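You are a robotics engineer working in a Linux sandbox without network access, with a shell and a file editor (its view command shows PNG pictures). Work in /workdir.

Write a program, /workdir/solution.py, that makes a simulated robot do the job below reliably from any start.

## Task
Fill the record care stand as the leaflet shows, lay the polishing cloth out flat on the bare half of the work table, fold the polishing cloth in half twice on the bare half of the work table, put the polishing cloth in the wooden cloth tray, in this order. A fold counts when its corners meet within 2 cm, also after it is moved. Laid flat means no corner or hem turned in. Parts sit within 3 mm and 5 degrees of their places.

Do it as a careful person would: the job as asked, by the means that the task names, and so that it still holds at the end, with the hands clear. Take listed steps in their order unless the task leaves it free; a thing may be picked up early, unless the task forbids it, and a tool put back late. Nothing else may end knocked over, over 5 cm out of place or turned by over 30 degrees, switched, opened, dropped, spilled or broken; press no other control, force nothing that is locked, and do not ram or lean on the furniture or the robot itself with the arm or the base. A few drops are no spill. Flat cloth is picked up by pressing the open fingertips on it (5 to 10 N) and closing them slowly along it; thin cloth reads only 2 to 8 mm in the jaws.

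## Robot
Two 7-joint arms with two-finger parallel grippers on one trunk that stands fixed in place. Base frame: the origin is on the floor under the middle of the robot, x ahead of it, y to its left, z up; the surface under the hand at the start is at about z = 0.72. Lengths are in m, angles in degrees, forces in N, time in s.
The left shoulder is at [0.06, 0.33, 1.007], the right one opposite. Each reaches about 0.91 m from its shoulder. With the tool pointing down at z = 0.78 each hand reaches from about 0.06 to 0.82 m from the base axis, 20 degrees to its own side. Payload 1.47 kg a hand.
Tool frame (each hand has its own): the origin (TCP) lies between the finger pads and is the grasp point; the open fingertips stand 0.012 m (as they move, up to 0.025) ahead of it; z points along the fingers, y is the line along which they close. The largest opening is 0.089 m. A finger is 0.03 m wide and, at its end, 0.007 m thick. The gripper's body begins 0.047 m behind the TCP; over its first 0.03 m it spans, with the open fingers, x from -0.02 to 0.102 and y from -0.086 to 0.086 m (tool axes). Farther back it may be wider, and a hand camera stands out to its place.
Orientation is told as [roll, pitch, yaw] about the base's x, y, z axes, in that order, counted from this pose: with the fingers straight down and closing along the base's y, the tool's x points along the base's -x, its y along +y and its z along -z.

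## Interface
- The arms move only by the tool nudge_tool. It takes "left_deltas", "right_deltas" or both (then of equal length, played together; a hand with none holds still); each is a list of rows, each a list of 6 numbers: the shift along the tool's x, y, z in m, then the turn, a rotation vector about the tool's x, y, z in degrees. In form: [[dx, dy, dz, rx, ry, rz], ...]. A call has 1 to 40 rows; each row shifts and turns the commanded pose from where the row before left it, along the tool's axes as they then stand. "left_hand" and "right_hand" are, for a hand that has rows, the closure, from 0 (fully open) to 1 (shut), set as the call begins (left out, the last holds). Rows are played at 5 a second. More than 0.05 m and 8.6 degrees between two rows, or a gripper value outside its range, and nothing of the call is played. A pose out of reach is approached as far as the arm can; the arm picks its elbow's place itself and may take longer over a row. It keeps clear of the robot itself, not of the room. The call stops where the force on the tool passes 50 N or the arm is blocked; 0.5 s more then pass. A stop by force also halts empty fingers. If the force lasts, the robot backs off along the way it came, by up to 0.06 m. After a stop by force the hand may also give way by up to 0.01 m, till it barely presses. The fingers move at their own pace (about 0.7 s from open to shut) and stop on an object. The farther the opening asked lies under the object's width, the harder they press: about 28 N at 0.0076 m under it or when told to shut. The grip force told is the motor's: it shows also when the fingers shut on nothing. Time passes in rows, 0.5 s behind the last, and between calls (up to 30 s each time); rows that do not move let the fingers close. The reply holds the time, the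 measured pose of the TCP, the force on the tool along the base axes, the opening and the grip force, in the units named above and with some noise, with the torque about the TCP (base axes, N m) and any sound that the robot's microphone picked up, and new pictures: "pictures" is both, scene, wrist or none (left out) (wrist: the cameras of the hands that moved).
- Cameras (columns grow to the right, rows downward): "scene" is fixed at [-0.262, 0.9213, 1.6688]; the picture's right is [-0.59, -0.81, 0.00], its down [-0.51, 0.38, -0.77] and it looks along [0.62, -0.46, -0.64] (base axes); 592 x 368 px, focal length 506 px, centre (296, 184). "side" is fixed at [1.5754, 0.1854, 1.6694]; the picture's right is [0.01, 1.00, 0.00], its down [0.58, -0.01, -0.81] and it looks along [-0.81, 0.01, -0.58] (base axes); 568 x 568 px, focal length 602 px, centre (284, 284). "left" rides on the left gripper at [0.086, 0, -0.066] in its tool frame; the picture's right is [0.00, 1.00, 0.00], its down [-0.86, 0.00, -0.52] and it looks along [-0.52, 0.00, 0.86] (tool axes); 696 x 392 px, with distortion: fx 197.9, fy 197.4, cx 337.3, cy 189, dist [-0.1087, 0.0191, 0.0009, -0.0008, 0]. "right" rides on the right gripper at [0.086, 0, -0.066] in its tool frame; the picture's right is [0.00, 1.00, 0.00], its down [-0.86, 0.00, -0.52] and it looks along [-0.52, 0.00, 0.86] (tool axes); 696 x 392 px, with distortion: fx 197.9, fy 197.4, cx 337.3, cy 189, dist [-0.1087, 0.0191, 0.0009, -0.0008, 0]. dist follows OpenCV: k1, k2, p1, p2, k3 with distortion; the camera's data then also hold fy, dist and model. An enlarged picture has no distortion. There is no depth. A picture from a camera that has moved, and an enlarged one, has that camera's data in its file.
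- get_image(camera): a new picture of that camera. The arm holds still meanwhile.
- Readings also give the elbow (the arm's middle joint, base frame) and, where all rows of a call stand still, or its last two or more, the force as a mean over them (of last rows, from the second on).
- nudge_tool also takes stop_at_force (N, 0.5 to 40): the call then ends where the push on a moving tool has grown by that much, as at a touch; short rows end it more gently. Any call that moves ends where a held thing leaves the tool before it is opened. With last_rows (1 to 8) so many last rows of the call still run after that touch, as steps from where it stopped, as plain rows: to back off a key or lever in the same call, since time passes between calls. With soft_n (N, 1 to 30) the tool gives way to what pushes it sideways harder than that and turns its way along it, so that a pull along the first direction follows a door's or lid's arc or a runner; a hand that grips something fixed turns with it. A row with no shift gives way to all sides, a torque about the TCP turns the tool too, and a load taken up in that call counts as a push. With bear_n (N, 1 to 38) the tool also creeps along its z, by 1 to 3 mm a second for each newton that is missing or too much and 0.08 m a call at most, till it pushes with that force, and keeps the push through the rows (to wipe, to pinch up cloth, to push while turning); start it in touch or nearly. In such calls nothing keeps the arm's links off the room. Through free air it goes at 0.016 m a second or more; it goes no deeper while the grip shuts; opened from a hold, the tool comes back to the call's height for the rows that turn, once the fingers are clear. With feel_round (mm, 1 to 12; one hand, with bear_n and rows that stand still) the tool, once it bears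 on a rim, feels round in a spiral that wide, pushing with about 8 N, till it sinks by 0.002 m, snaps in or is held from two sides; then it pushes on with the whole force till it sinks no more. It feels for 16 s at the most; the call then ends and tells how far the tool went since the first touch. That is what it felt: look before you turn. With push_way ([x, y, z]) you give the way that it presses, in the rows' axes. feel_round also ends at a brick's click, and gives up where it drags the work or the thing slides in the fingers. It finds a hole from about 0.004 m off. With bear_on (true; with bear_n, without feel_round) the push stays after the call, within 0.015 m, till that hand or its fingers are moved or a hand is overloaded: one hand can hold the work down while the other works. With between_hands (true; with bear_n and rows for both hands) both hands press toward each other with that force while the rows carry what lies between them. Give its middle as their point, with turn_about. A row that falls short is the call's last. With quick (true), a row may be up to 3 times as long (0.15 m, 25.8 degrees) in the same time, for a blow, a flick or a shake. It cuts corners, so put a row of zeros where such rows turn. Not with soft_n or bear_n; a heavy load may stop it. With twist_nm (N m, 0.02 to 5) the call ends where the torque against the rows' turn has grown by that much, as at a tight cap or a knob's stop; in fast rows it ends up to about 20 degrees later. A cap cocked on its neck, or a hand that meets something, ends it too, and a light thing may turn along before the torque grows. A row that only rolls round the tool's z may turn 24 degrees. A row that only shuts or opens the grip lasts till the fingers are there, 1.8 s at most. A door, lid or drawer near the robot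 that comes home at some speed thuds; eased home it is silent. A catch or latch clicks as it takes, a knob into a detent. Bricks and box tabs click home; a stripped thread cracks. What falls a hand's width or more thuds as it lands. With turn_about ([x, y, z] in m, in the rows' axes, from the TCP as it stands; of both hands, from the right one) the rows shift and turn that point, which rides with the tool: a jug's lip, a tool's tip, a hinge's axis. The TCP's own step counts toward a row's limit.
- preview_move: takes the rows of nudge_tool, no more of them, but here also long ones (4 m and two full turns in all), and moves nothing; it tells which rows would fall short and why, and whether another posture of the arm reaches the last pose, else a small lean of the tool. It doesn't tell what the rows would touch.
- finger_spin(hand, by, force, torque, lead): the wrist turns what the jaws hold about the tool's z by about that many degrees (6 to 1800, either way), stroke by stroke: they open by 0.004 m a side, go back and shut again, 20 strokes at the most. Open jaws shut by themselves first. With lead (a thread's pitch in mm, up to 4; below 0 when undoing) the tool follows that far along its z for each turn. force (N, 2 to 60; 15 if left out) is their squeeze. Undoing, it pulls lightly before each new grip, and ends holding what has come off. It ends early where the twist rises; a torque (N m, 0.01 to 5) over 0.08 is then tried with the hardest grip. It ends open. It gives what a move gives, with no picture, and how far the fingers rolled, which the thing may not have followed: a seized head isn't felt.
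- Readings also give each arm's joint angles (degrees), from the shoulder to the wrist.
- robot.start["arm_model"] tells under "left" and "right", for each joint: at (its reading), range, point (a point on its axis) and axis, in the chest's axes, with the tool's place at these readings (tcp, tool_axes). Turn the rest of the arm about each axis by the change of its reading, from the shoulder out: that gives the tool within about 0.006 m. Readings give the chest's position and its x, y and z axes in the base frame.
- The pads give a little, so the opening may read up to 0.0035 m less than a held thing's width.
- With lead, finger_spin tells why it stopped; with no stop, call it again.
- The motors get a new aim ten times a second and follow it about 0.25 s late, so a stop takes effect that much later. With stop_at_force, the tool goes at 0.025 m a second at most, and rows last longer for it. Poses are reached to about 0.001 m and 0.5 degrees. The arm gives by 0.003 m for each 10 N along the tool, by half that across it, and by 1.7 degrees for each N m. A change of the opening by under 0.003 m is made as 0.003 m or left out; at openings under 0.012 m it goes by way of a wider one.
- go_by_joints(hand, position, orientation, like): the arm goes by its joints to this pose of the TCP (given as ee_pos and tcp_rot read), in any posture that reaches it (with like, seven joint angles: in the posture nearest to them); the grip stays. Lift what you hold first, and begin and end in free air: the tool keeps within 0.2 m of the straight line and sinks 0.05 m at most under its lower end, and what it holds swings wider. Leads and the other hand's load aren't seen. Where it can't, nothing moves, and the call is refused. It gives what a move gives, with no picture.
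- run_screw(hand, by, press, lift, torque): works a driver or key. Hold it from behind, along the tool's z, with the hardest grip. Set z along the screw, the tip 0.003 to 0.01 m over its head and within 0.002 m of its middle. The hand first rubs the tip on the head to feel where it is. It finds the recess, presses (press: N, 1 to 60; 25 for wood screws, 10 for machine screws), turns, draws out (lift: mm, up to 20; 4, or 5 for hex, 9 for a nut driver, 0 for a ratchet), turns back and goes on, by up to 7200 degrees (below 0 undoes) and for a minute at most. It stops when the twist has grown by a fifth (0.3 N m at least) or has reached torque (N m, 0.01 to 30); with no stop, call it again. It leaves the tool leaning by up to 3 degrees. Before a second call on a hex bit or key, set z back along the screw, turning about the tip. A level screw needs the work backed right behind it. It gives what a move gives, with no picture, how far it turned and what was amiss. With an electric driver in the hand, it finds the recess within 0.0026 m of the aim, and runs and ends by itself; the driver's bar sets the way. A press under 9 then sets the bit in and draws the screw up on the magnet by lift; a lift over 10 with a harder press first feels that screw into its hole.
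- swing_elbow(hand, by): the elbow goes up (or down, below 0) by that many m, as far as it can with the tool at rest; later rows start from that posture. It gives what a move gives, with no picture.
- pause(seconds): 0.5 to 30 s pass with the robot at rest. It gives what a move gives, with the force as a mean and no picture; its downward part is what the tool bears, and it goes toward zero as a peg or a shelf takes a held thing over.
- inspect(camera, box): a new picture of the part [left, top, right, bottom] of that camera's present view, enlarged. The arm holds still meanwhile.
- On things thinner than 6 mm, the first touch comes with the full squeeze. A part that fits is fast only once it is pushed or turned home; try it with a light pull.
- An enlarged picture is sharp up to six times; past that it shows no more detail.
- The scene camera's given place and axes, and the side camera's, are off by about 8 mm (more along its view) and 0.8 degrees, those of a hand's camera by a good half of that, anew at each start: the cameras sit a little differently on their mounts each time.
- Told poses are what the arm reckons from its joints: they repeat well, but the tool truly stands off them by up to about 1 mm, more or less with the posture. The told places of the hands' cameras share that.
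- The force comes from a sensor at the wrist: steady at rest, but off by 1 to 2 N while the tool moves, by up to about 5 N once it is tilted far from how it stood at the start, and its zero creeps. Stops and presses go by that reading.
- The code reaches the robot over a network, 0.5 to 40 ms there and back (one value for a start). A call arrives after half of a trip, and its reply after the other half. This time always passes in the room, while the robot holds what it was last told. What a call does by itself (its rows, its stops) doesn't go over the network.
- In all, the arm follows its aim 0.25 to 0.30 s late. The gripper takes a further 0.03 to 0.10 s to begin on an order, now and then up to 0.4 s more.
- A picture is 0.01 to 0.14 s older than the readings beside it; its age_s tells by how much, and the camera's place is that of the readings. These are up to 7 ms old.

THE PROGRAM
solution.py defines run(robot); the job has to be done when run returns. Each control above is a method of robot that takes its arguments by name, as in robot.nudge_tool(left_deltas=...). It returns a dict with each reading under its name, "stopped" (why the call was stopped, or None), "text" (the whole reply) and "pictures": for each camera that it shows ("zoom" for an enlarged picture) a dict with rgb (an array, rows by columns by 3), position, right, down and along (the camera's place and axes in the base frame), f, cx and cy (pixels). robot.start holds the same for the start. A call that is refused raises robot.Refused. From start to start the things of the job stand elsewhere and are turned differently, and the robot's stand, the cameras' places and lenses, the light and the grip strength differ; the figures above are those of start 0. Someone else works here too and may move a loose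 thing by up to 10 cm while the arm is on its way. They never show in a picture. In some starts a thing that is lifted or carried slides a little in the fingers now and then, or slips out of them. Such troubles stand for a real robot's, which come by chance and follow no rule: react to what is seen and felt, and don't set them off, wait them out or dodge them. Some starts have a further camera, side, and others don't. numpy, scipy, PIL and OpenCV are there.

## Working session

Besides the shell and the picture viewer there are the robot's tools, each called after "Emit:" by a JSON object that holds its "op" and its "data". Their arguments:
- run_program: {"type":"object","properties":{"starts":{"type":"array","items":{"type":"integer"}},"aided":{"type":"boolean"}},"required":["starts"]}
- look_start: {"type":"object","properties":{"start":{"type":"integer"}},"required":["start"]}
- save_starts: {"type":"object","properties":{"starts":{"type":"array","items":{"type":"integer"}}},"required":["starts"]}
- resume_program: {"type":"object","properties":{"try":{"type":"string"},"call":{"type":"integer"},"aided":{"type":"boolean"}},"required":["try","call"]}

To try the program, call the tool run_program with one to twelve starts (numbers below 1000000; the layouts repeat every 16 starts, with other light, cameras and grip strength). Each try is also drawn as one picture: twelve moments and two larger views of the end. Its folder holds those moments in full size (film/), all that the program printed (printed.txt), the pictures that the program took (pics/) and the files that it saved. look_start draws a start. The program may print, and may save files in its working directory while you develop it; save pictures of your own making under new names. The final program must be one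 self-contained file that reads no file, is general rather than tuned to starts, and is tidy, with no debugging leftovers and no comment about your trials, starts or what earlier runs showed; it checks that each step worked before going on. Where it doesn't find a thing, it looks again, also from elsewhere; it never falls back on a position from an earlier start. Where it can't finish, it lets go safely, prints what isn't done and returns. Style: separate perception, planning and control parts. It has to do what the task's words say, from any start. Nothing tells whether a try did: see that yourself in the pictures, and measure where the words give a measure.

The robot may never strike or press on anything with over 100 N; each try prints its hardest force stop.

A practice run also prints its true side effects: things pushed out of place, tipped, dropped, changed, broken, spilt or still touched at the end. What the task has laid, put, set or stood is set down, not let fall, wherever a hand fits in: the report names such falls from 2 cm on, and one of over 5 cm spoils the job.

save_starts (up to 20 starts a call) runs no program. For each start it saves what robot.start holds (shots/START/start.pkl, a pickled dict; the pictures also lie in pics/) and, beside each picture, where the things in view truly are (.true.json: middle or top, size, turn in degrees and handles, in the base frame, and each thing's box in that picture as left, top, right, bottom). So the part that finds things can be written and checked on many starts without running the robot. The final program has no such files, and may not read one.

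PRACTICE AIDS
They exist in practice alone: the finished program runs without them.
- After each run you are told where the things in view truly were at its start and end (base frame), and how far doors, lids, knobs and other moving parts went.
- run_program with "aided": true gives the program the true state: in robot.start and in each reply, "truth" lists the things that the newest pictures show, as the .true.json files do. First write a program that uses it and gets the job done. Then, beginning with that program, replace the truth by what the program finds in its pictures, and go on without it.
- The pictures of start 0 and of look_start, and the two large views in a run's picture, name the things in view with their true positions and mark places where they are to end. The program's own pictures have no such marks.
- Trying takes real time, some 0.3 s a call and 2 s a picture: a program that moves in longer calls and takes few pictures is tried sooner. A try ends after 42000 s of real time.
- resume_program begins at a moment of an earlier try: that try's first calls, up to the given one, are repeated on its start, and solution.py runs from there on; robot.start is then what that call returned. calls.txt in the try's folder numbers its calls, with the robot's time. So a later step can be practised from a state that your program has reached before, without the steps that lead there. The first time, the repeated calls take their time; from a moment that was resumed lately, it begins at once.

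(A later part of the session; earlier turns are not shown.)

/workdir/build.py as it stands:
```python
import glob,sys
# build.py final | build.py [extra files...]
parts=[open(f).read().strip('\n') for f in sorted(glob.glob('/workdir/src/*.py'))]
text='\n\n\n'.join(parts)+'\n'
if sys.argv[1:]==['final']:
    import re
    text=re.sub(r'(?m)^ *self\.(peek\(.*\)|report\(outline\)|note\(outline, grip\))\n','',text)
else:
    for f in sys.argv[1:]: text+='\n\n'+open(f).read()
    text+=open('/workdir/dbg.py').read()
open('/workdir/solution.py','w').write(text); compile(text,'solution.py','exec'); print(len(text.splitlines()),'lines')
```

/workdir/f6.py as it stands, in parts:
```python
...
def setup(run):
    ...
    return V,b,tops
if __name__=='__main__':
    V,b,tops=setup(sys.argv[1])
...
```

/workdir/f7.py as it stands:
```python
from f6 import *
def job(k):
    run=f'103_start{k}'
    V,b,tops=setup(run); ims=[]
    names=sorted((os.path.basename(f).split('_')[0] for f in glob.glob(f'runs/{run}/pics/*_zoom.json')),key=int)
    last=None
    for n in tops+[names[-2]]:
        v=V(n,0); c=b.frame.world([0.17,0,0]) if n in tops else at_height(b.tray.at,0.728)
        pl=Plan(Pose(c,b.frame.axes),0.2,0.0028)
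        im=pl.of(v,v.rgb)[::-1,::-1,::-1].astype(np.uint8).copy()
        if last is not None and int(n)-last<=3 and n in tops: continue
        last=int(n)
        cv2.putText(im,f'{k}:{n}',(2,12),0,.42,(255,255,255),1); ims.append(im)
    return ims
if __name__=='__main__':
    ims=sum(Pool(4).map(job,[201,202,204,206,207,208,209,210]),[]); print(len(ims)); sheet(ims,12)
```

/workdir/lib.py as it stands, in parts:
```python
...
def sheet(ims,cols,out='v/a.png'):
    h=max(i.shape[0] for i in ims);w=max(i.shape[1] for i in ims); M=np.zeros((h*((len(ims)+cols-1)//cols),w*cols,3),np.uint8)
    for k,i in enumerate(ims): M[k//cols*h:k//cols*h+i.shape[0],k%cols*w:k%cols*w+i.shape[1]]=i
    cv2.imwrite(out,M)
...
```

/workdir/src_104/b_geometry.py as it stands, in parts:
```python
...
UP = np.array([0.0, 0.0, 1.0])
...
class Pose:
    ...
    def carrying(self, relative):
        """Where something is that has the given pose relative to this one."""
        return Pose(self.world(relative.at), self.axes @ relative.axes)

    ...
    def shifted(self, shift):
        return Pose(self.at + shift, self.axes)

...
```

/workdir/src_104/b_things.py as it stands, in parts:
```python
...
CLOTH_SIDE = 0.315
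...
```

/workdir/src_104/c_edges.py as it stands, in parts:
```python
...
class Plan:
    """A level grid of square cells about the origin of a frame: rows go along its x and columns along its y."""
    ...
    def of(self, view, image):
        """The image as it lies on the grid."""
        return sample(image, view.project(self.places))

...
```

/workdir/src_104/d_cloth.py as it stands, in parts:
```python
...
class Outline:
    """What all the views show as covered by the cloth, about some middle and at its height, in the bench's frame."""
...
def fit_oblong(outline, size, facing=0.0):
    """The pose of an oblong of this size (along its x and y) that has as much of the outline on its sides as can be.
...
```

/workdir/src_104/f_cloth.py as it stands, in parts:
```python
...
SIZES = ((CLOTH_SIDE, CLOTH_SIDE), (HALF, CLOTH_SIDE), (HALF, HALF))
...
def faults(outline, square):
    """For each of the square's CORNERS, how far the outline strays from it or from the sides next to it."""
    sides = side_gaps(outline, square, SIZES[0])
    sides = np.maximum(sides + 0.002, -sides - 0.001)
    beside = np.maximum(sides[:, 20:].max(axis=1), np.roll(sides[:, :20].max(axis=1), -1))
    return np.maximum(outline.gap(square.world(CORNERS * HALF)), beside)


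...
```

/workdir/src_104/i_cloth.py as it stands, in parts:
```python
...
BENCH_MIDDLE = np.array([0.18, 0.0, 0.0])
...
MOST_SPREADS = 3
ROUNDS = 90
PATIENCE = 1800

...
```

```bash
cd /workdir; sed -i "s/run=f'103_start{k}'/run=f'104_start{k}'/; s/\[201,202,204,206,207,208,209,210\]/list(map(int,sys.argv[1:]))/" f7.py; python f7.py 212 213 214 215 216 219 220; cp v/a.png v/b.png; python f7.py 217 221 222 223; cp v/a.png v/c.png; python f7.py 218
```

```text
113
94
48
```

View /workdir/v/b.png

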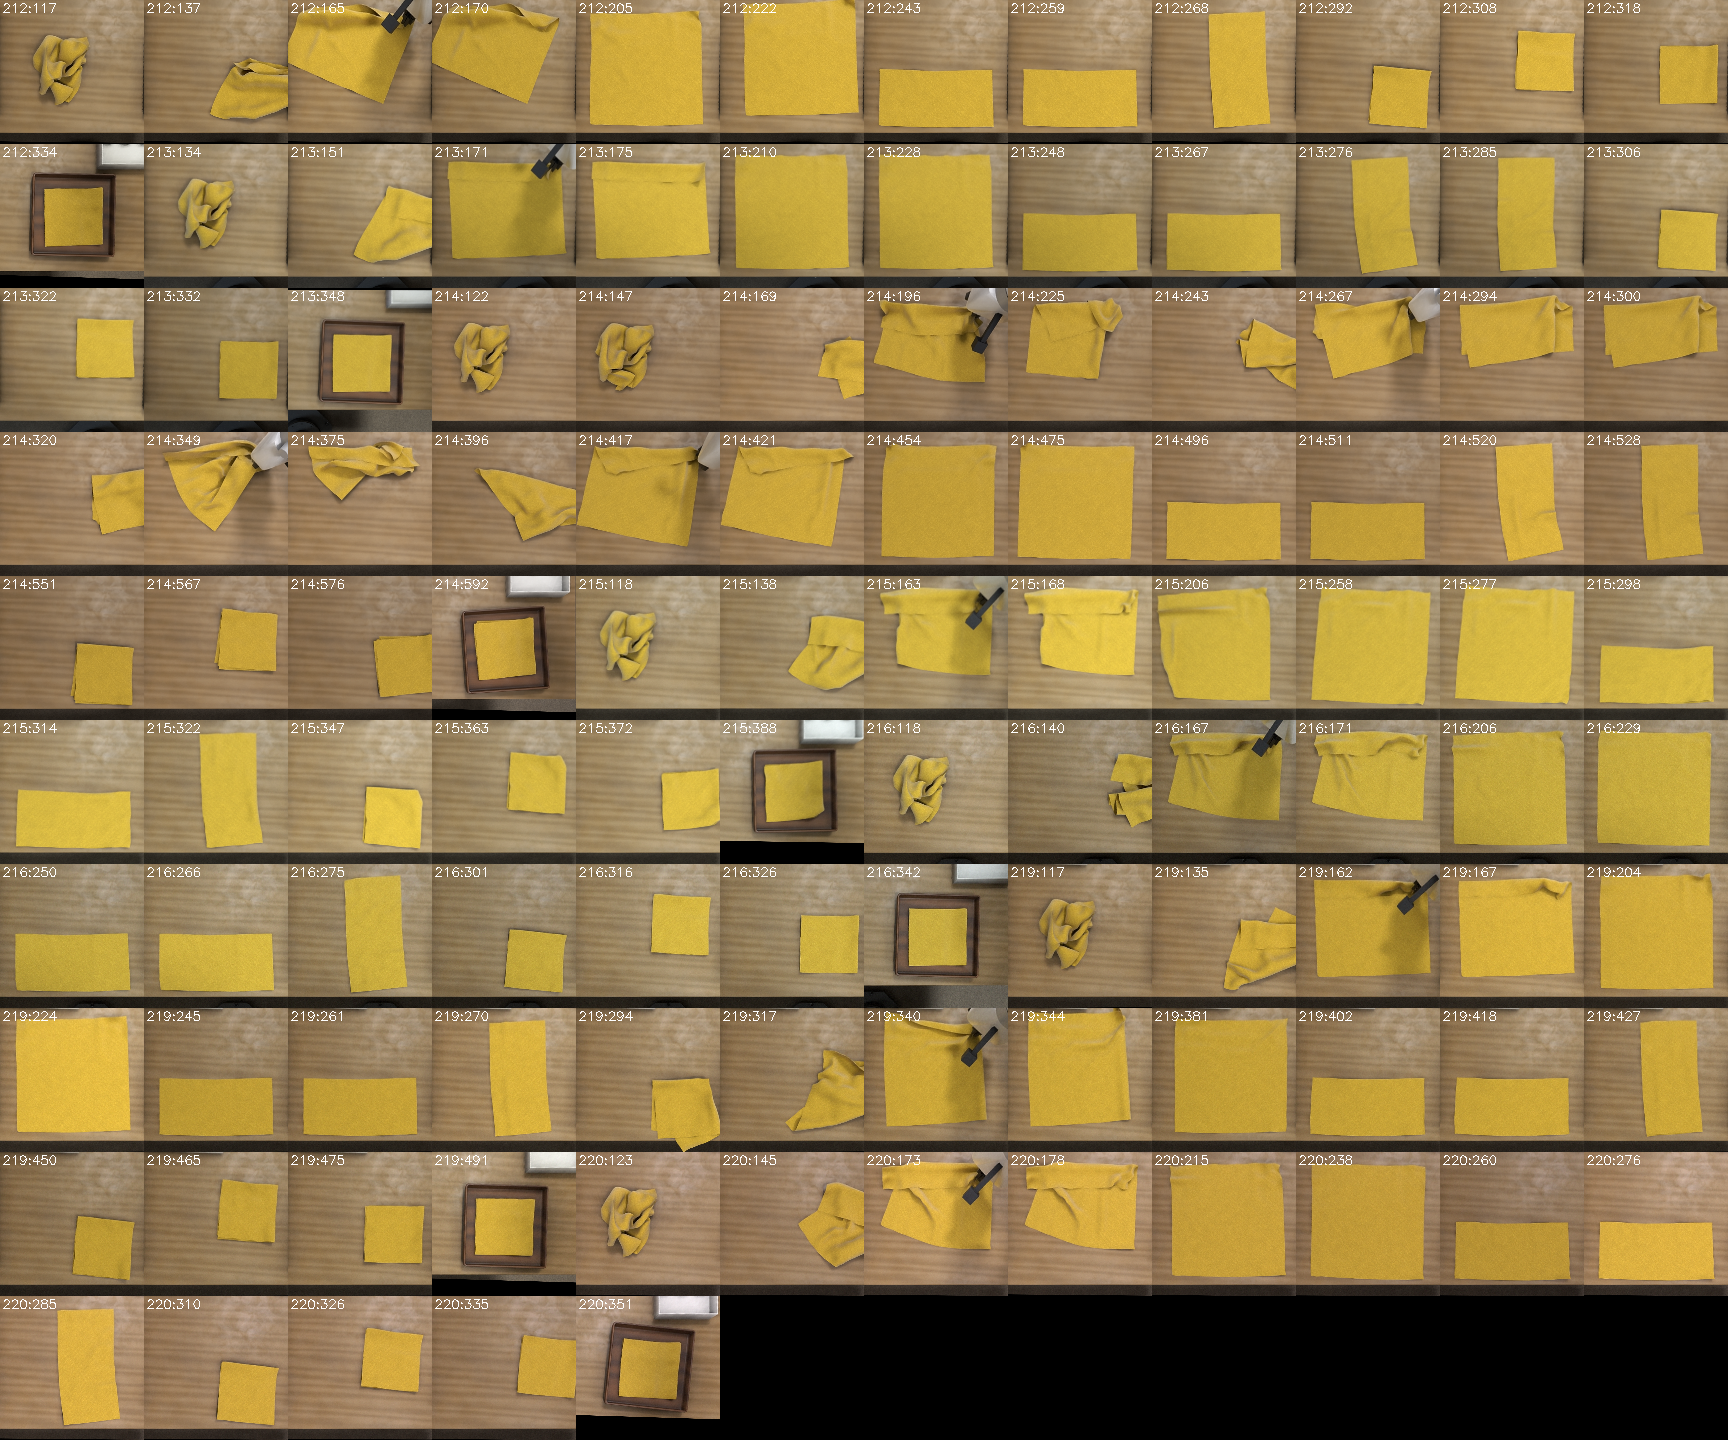

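View /workdir/v/c.png

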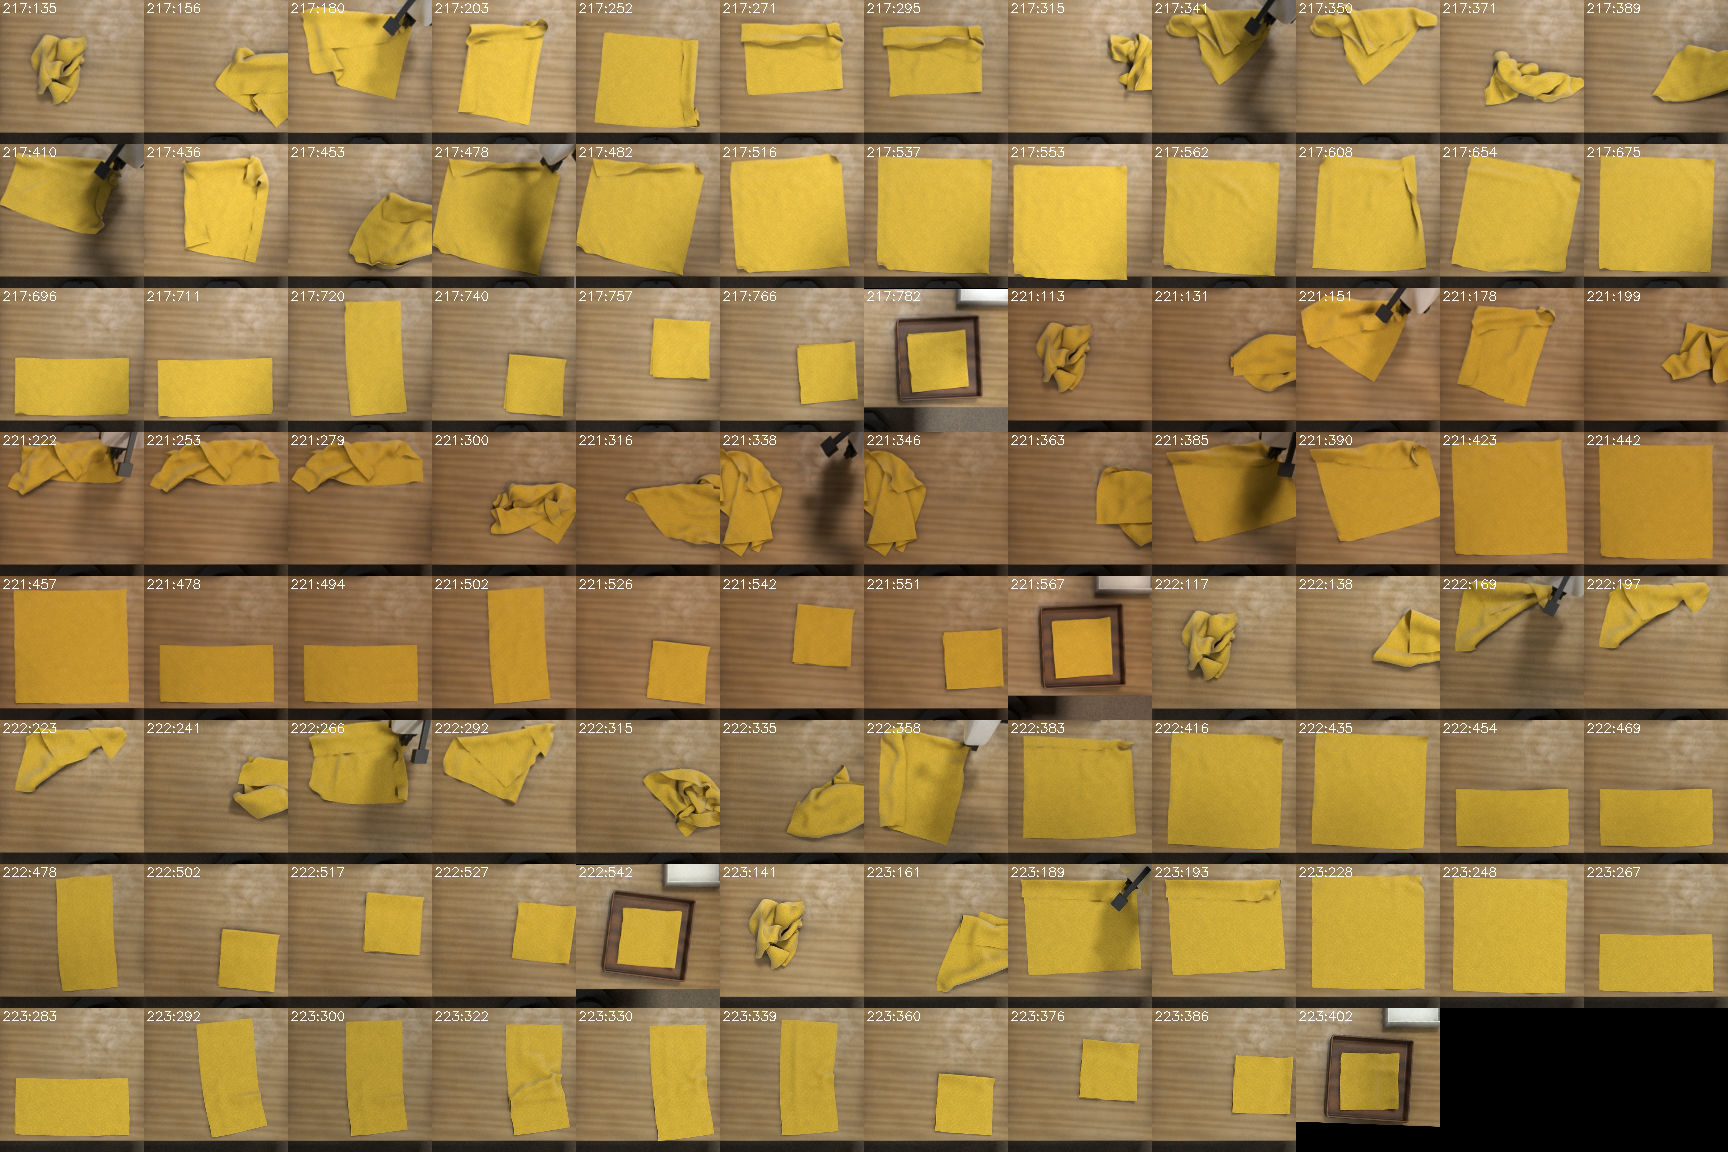

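View /workdir/v/a.png

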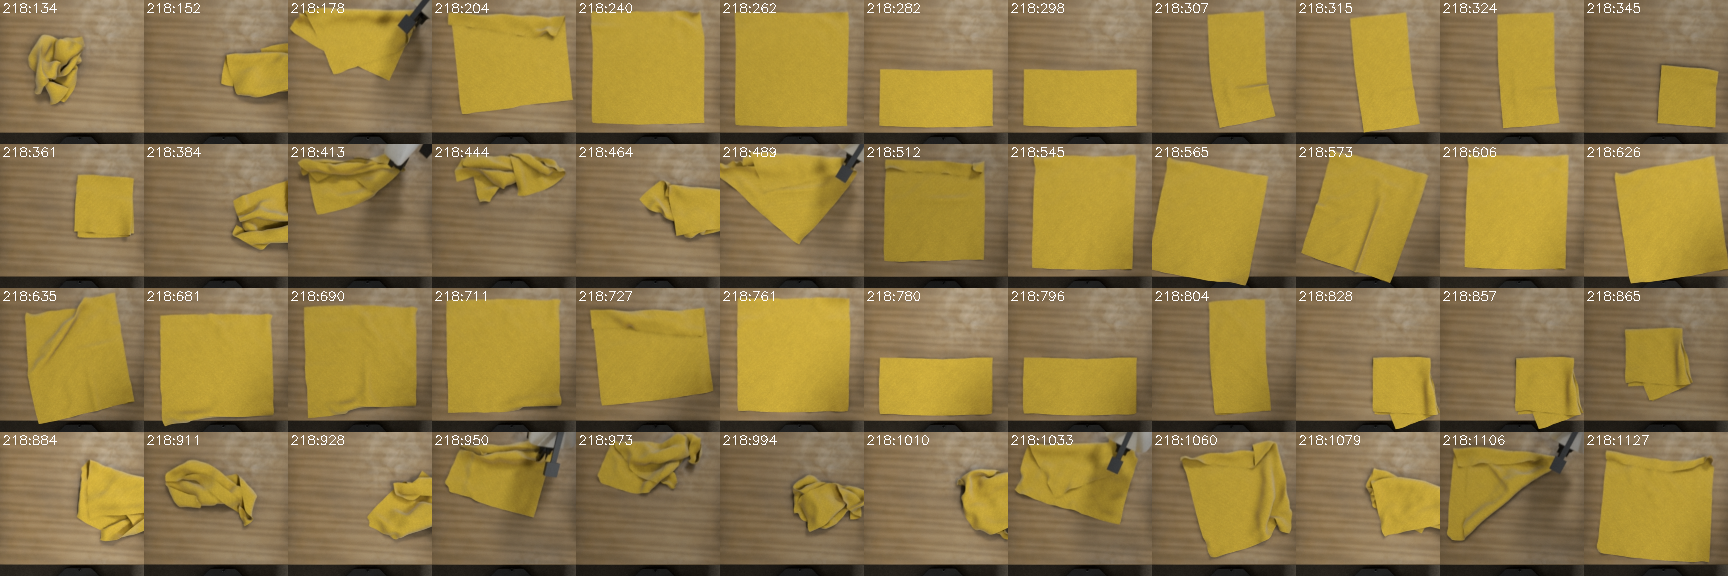

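```bash
cd /workdir; cat > f8.py <<'E'
from f6 import *
L={212:'222',213:'228',214:'475',215:'277',216:'229',217:'675',219:'381',220:'238',221:'457',222:'435',223:'248'}
def job(k):
    V,b,tops=setup(f'104_start{k}'); v=V(L[k],0)
    o=Outline([v],b.frame,BENCH_MIDDLE+UP*0.0015); sq=fit_oblong(o,SIZES[0])
    pl=Plan(b.frame.carrying(sq).shifted(UP*0.0015),0.18,0.00085)
    im=pl.of(v,v.rgb)[::-1,::-1,::-1].astype(np.uint8).copy()
    cv2.putText(im,f'{k} area {o.area/CLOTH_SIDE**2:.2f} faults {np.round(faults(o,sq)*1000).astype(int)}',(2,14),0,.5,(255,255,255),1); return im
if __name__=='__main__': sheet(Pool(4).map(job,list(L)),4)
E
python f8.py; python - <<'E'
import numpy as np, itertools
C={212:[[0.649,-0.179,0.732],[0.649,-0.186,0.726],[0.652,-0.183,0.727],[0.646,-0.18,0.731]],213:[[0.53,-0.077,0.734],[0.53,-0.084,0.726],[0.533,-0.079,0.727],[0.527,-0.077,0.731]],214:[[0.691,-0.146,0.726],[0.68,-0.14,0.735],[0.68,-0.135,0.734],[0.683,-0.141,0.734]],215:[[0.698,-0.182,0.726],[0.694,-0.181,0.726],[0.693,-0.18,0.728],[0.692,-0.179,0.729]],216:[[0.585,-0.104,0.733],[0.582,-0.11,0.726],[0.582,-0.108,0.727],[0.579,-0.106,0.731]],217:[[0.569,-0.189,0.729],[0.573,-0.193,0.727],[0.577,-0.192,0.728],[0.568,-0.189,0.728]],219:[[0.684,-0.139,0.727],[0.683,-0.143,0.731],[0.685,-0.146,0.726],[0.68,-0.14,0.726]],220:[[0.698,-0.189,0.738],[0.696,-0.195,0.726],[0.698,-0.189,0.728],[0.695,-0.189,0.732]],221:[[0.528,-0.206,0.731],[0.526,-0.206,0.726],[0.532,-0.214,0.726],[0.529,-0.212,0.726]],222:[[0.55,-0.072,0.726],[0.549,-0.066,0.727],[0.546,-0.07,0.728],[0.549,-0.071,0.726]],223:[[0.683,-0.21,0.733],[0.68,-0.216,0.726],[0.682,-0.209,0.727],[0.68,-0.209,0.732]]}
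print({k:round(1000*max(np.linalg.norm(np.subtract(a,b)) for a,b in itertools.combinations(c,2)),1) for k,c in C.items()})
nom=np.array([(28,80),(28,28),(22,-72),(-28,-24),(-31,56.5),(-32,-81)],float); got=np.array([(776,458),(776,405),(768,306),(719,354),(718,435),(714,298)],float)
a,b=nom-nom.mean(0),got-got.mean(0); t=np.arctan2((a[:,0]*b[:,1]-a[:,1]*b[:,0]).sum(),(a*b).sum()); R=np.array([[np.cos(t),-np.sin(t)],[np.sin(t),np.cos(t)]])
print('223 stand',got.mean(0)-R@nom.mean(0),np.degrees(t),'residuals',np.linalg.norm(b-a@R.T,axis=1).round(1))
E
```

```text
{212: np.float64(9.2), 213: np.float64(10.6), 214: np.float64(17.5), 215: np.float64(7.3), 216: np.float64(9.7), 217: np.float64(9.5), 219: np.float64(7.8), 220: np.float64(13.6), 221: np.float64(10.2), 222: np.float64(6.2), 223: np.float64(9.7)}
223 stand [747.36745393 378.04725612] -0.9465582899982309 residuals [0.8 0.6 0.4 0.5 0.7 0.4]
```

View /workdir/v/a.png

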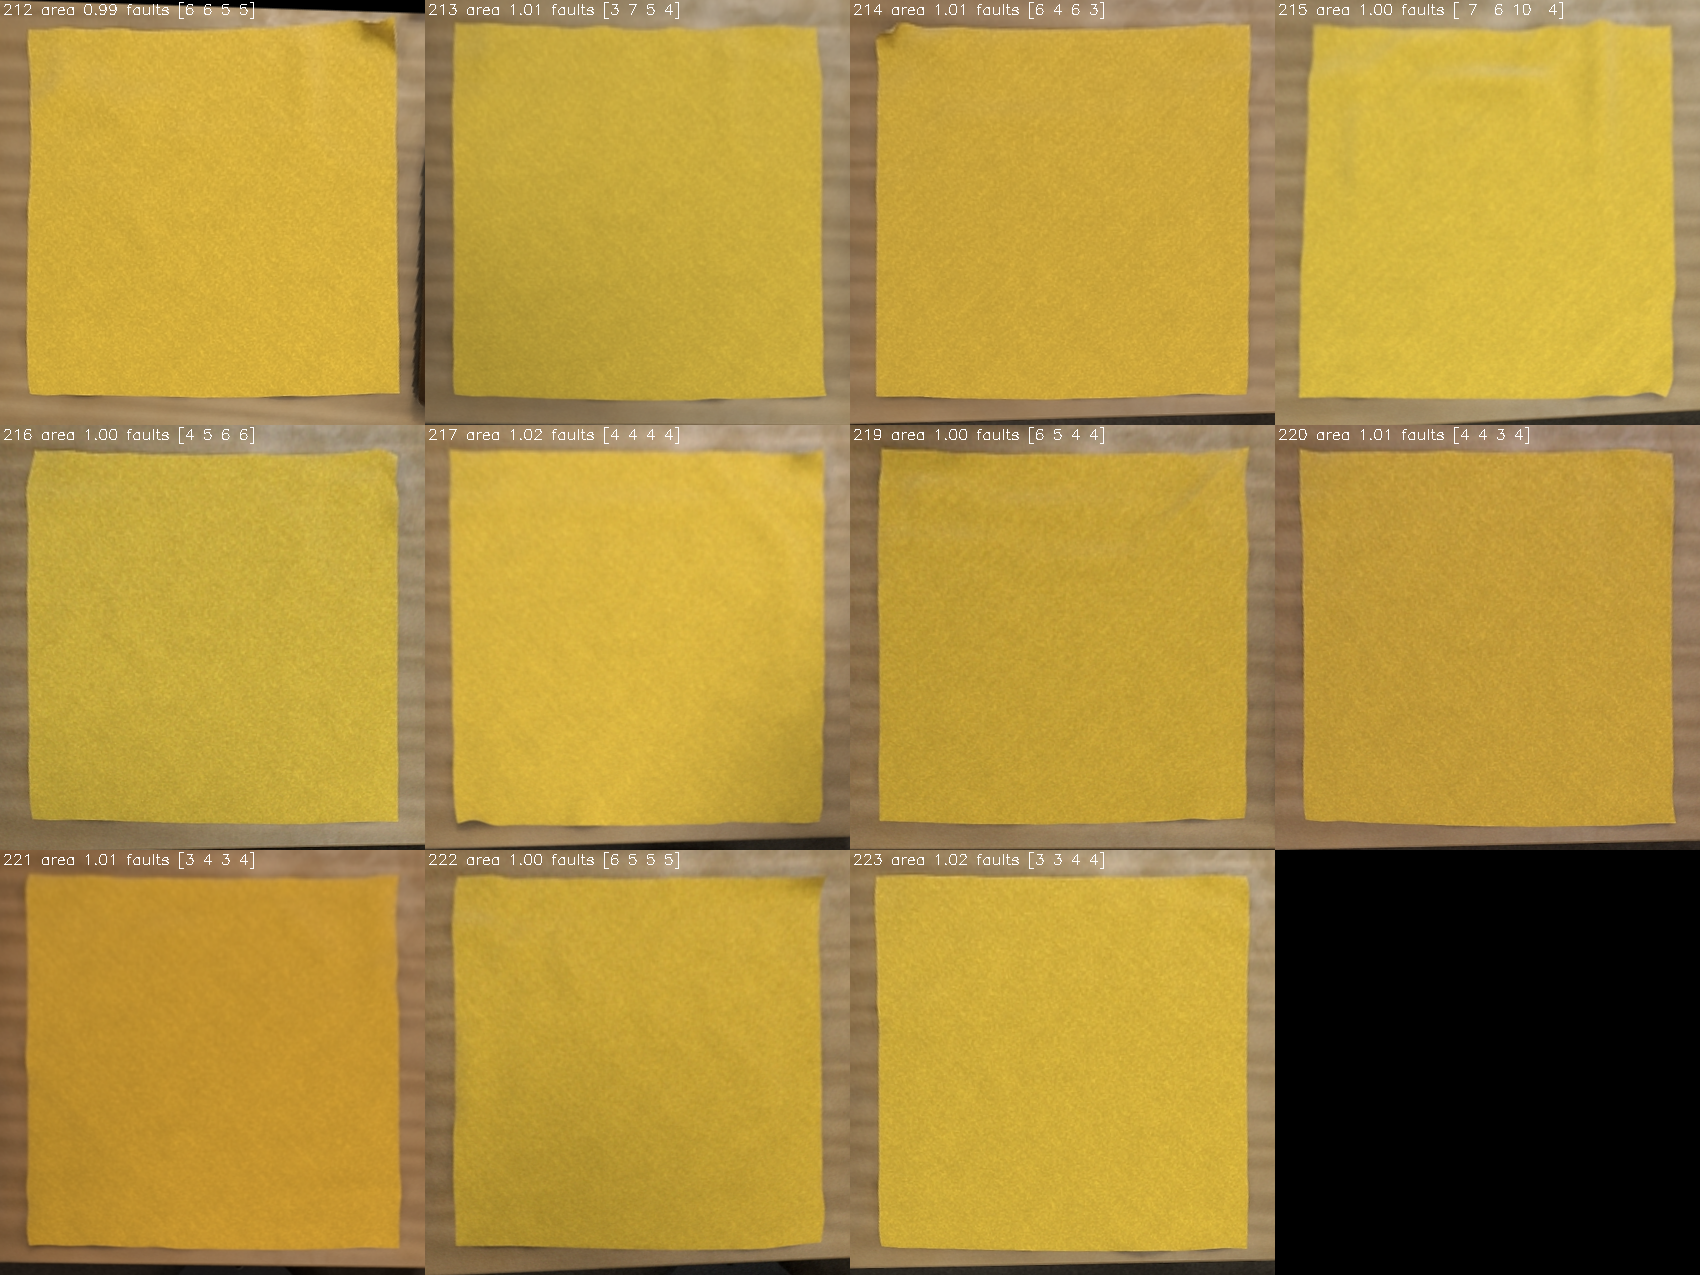

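View /workdir/runs/104_start223/film.png

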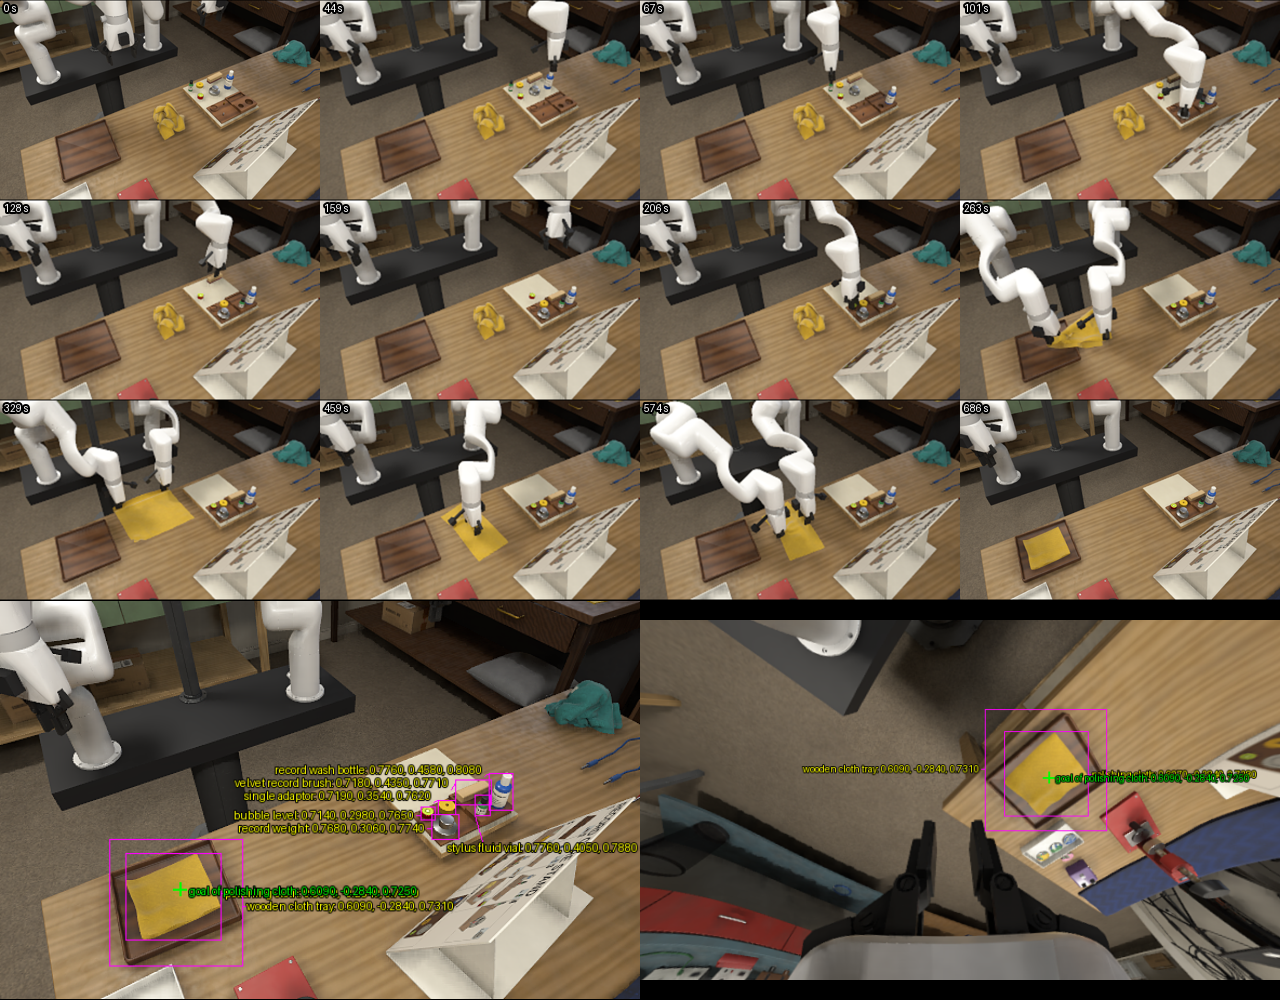

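```bash
cd /workdir; sed -i 's/^ROUNDS = 90$/ROUNDS = 120/; s/^PATIENCE = 1800$/PATIENCE = 3600/' src/i_cloth.py; python build.py final; diff solution_104.py solution.py; python -c "import solution; print('imports', solution.PATIENCE, solution.ROUNDS, callable(solution.run))"; sed -n 1,30p solution.py; grep -n -i "peek\|report(\|truth\|pickle\|STOPFILE\|[^._]open(\|imwrite\|print(\|trial\|earlier run\|TODO\|debug" solution.py
```

```text
2309 lines
1674,1675c1674,1675
< ROUNDS = 90
< PATIENCE = 1800
---
> ROUNDS = 120
> PATIENCE = 3600
imports 3600 120 True
"""Fill the record care stand, then lay the polishing cloth flat, fold it twice and put it in its tray.

The file has five parts: geometry, what is known of the things, perception, planning and control,
followed by the steps of the job. Lengths are in m and angles in degrees unless a comment says otherwise.
"""

import contextlib
import itertools
from dataclasses import dataclass
from functools import partial

import cv2
import numpy as np
from scipy import ndimage
from scipy.spatial.transform import Rotation


# ======================================================================================
# Geometry
# ======================================================================================

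UP = np.array([0.0, 0.0, 1.0])
FINGERS_DOWN = np.diag([-1.0, 1.0, -1.0])


def turned(vector):
    """Rotation matrix of a rotation vector in radians."""
    return cv2.Rodrigues(np.asarray(vector, float))[0]


1855:    def open(self, sides, gap):
2301:        print("Done: the stand is filled, and the cloth lies folded twice in its tray.")
2304:        print(f"Not done: {', '.join(STEPS[steps_done:])}. Stopped because {trouble}.")
```

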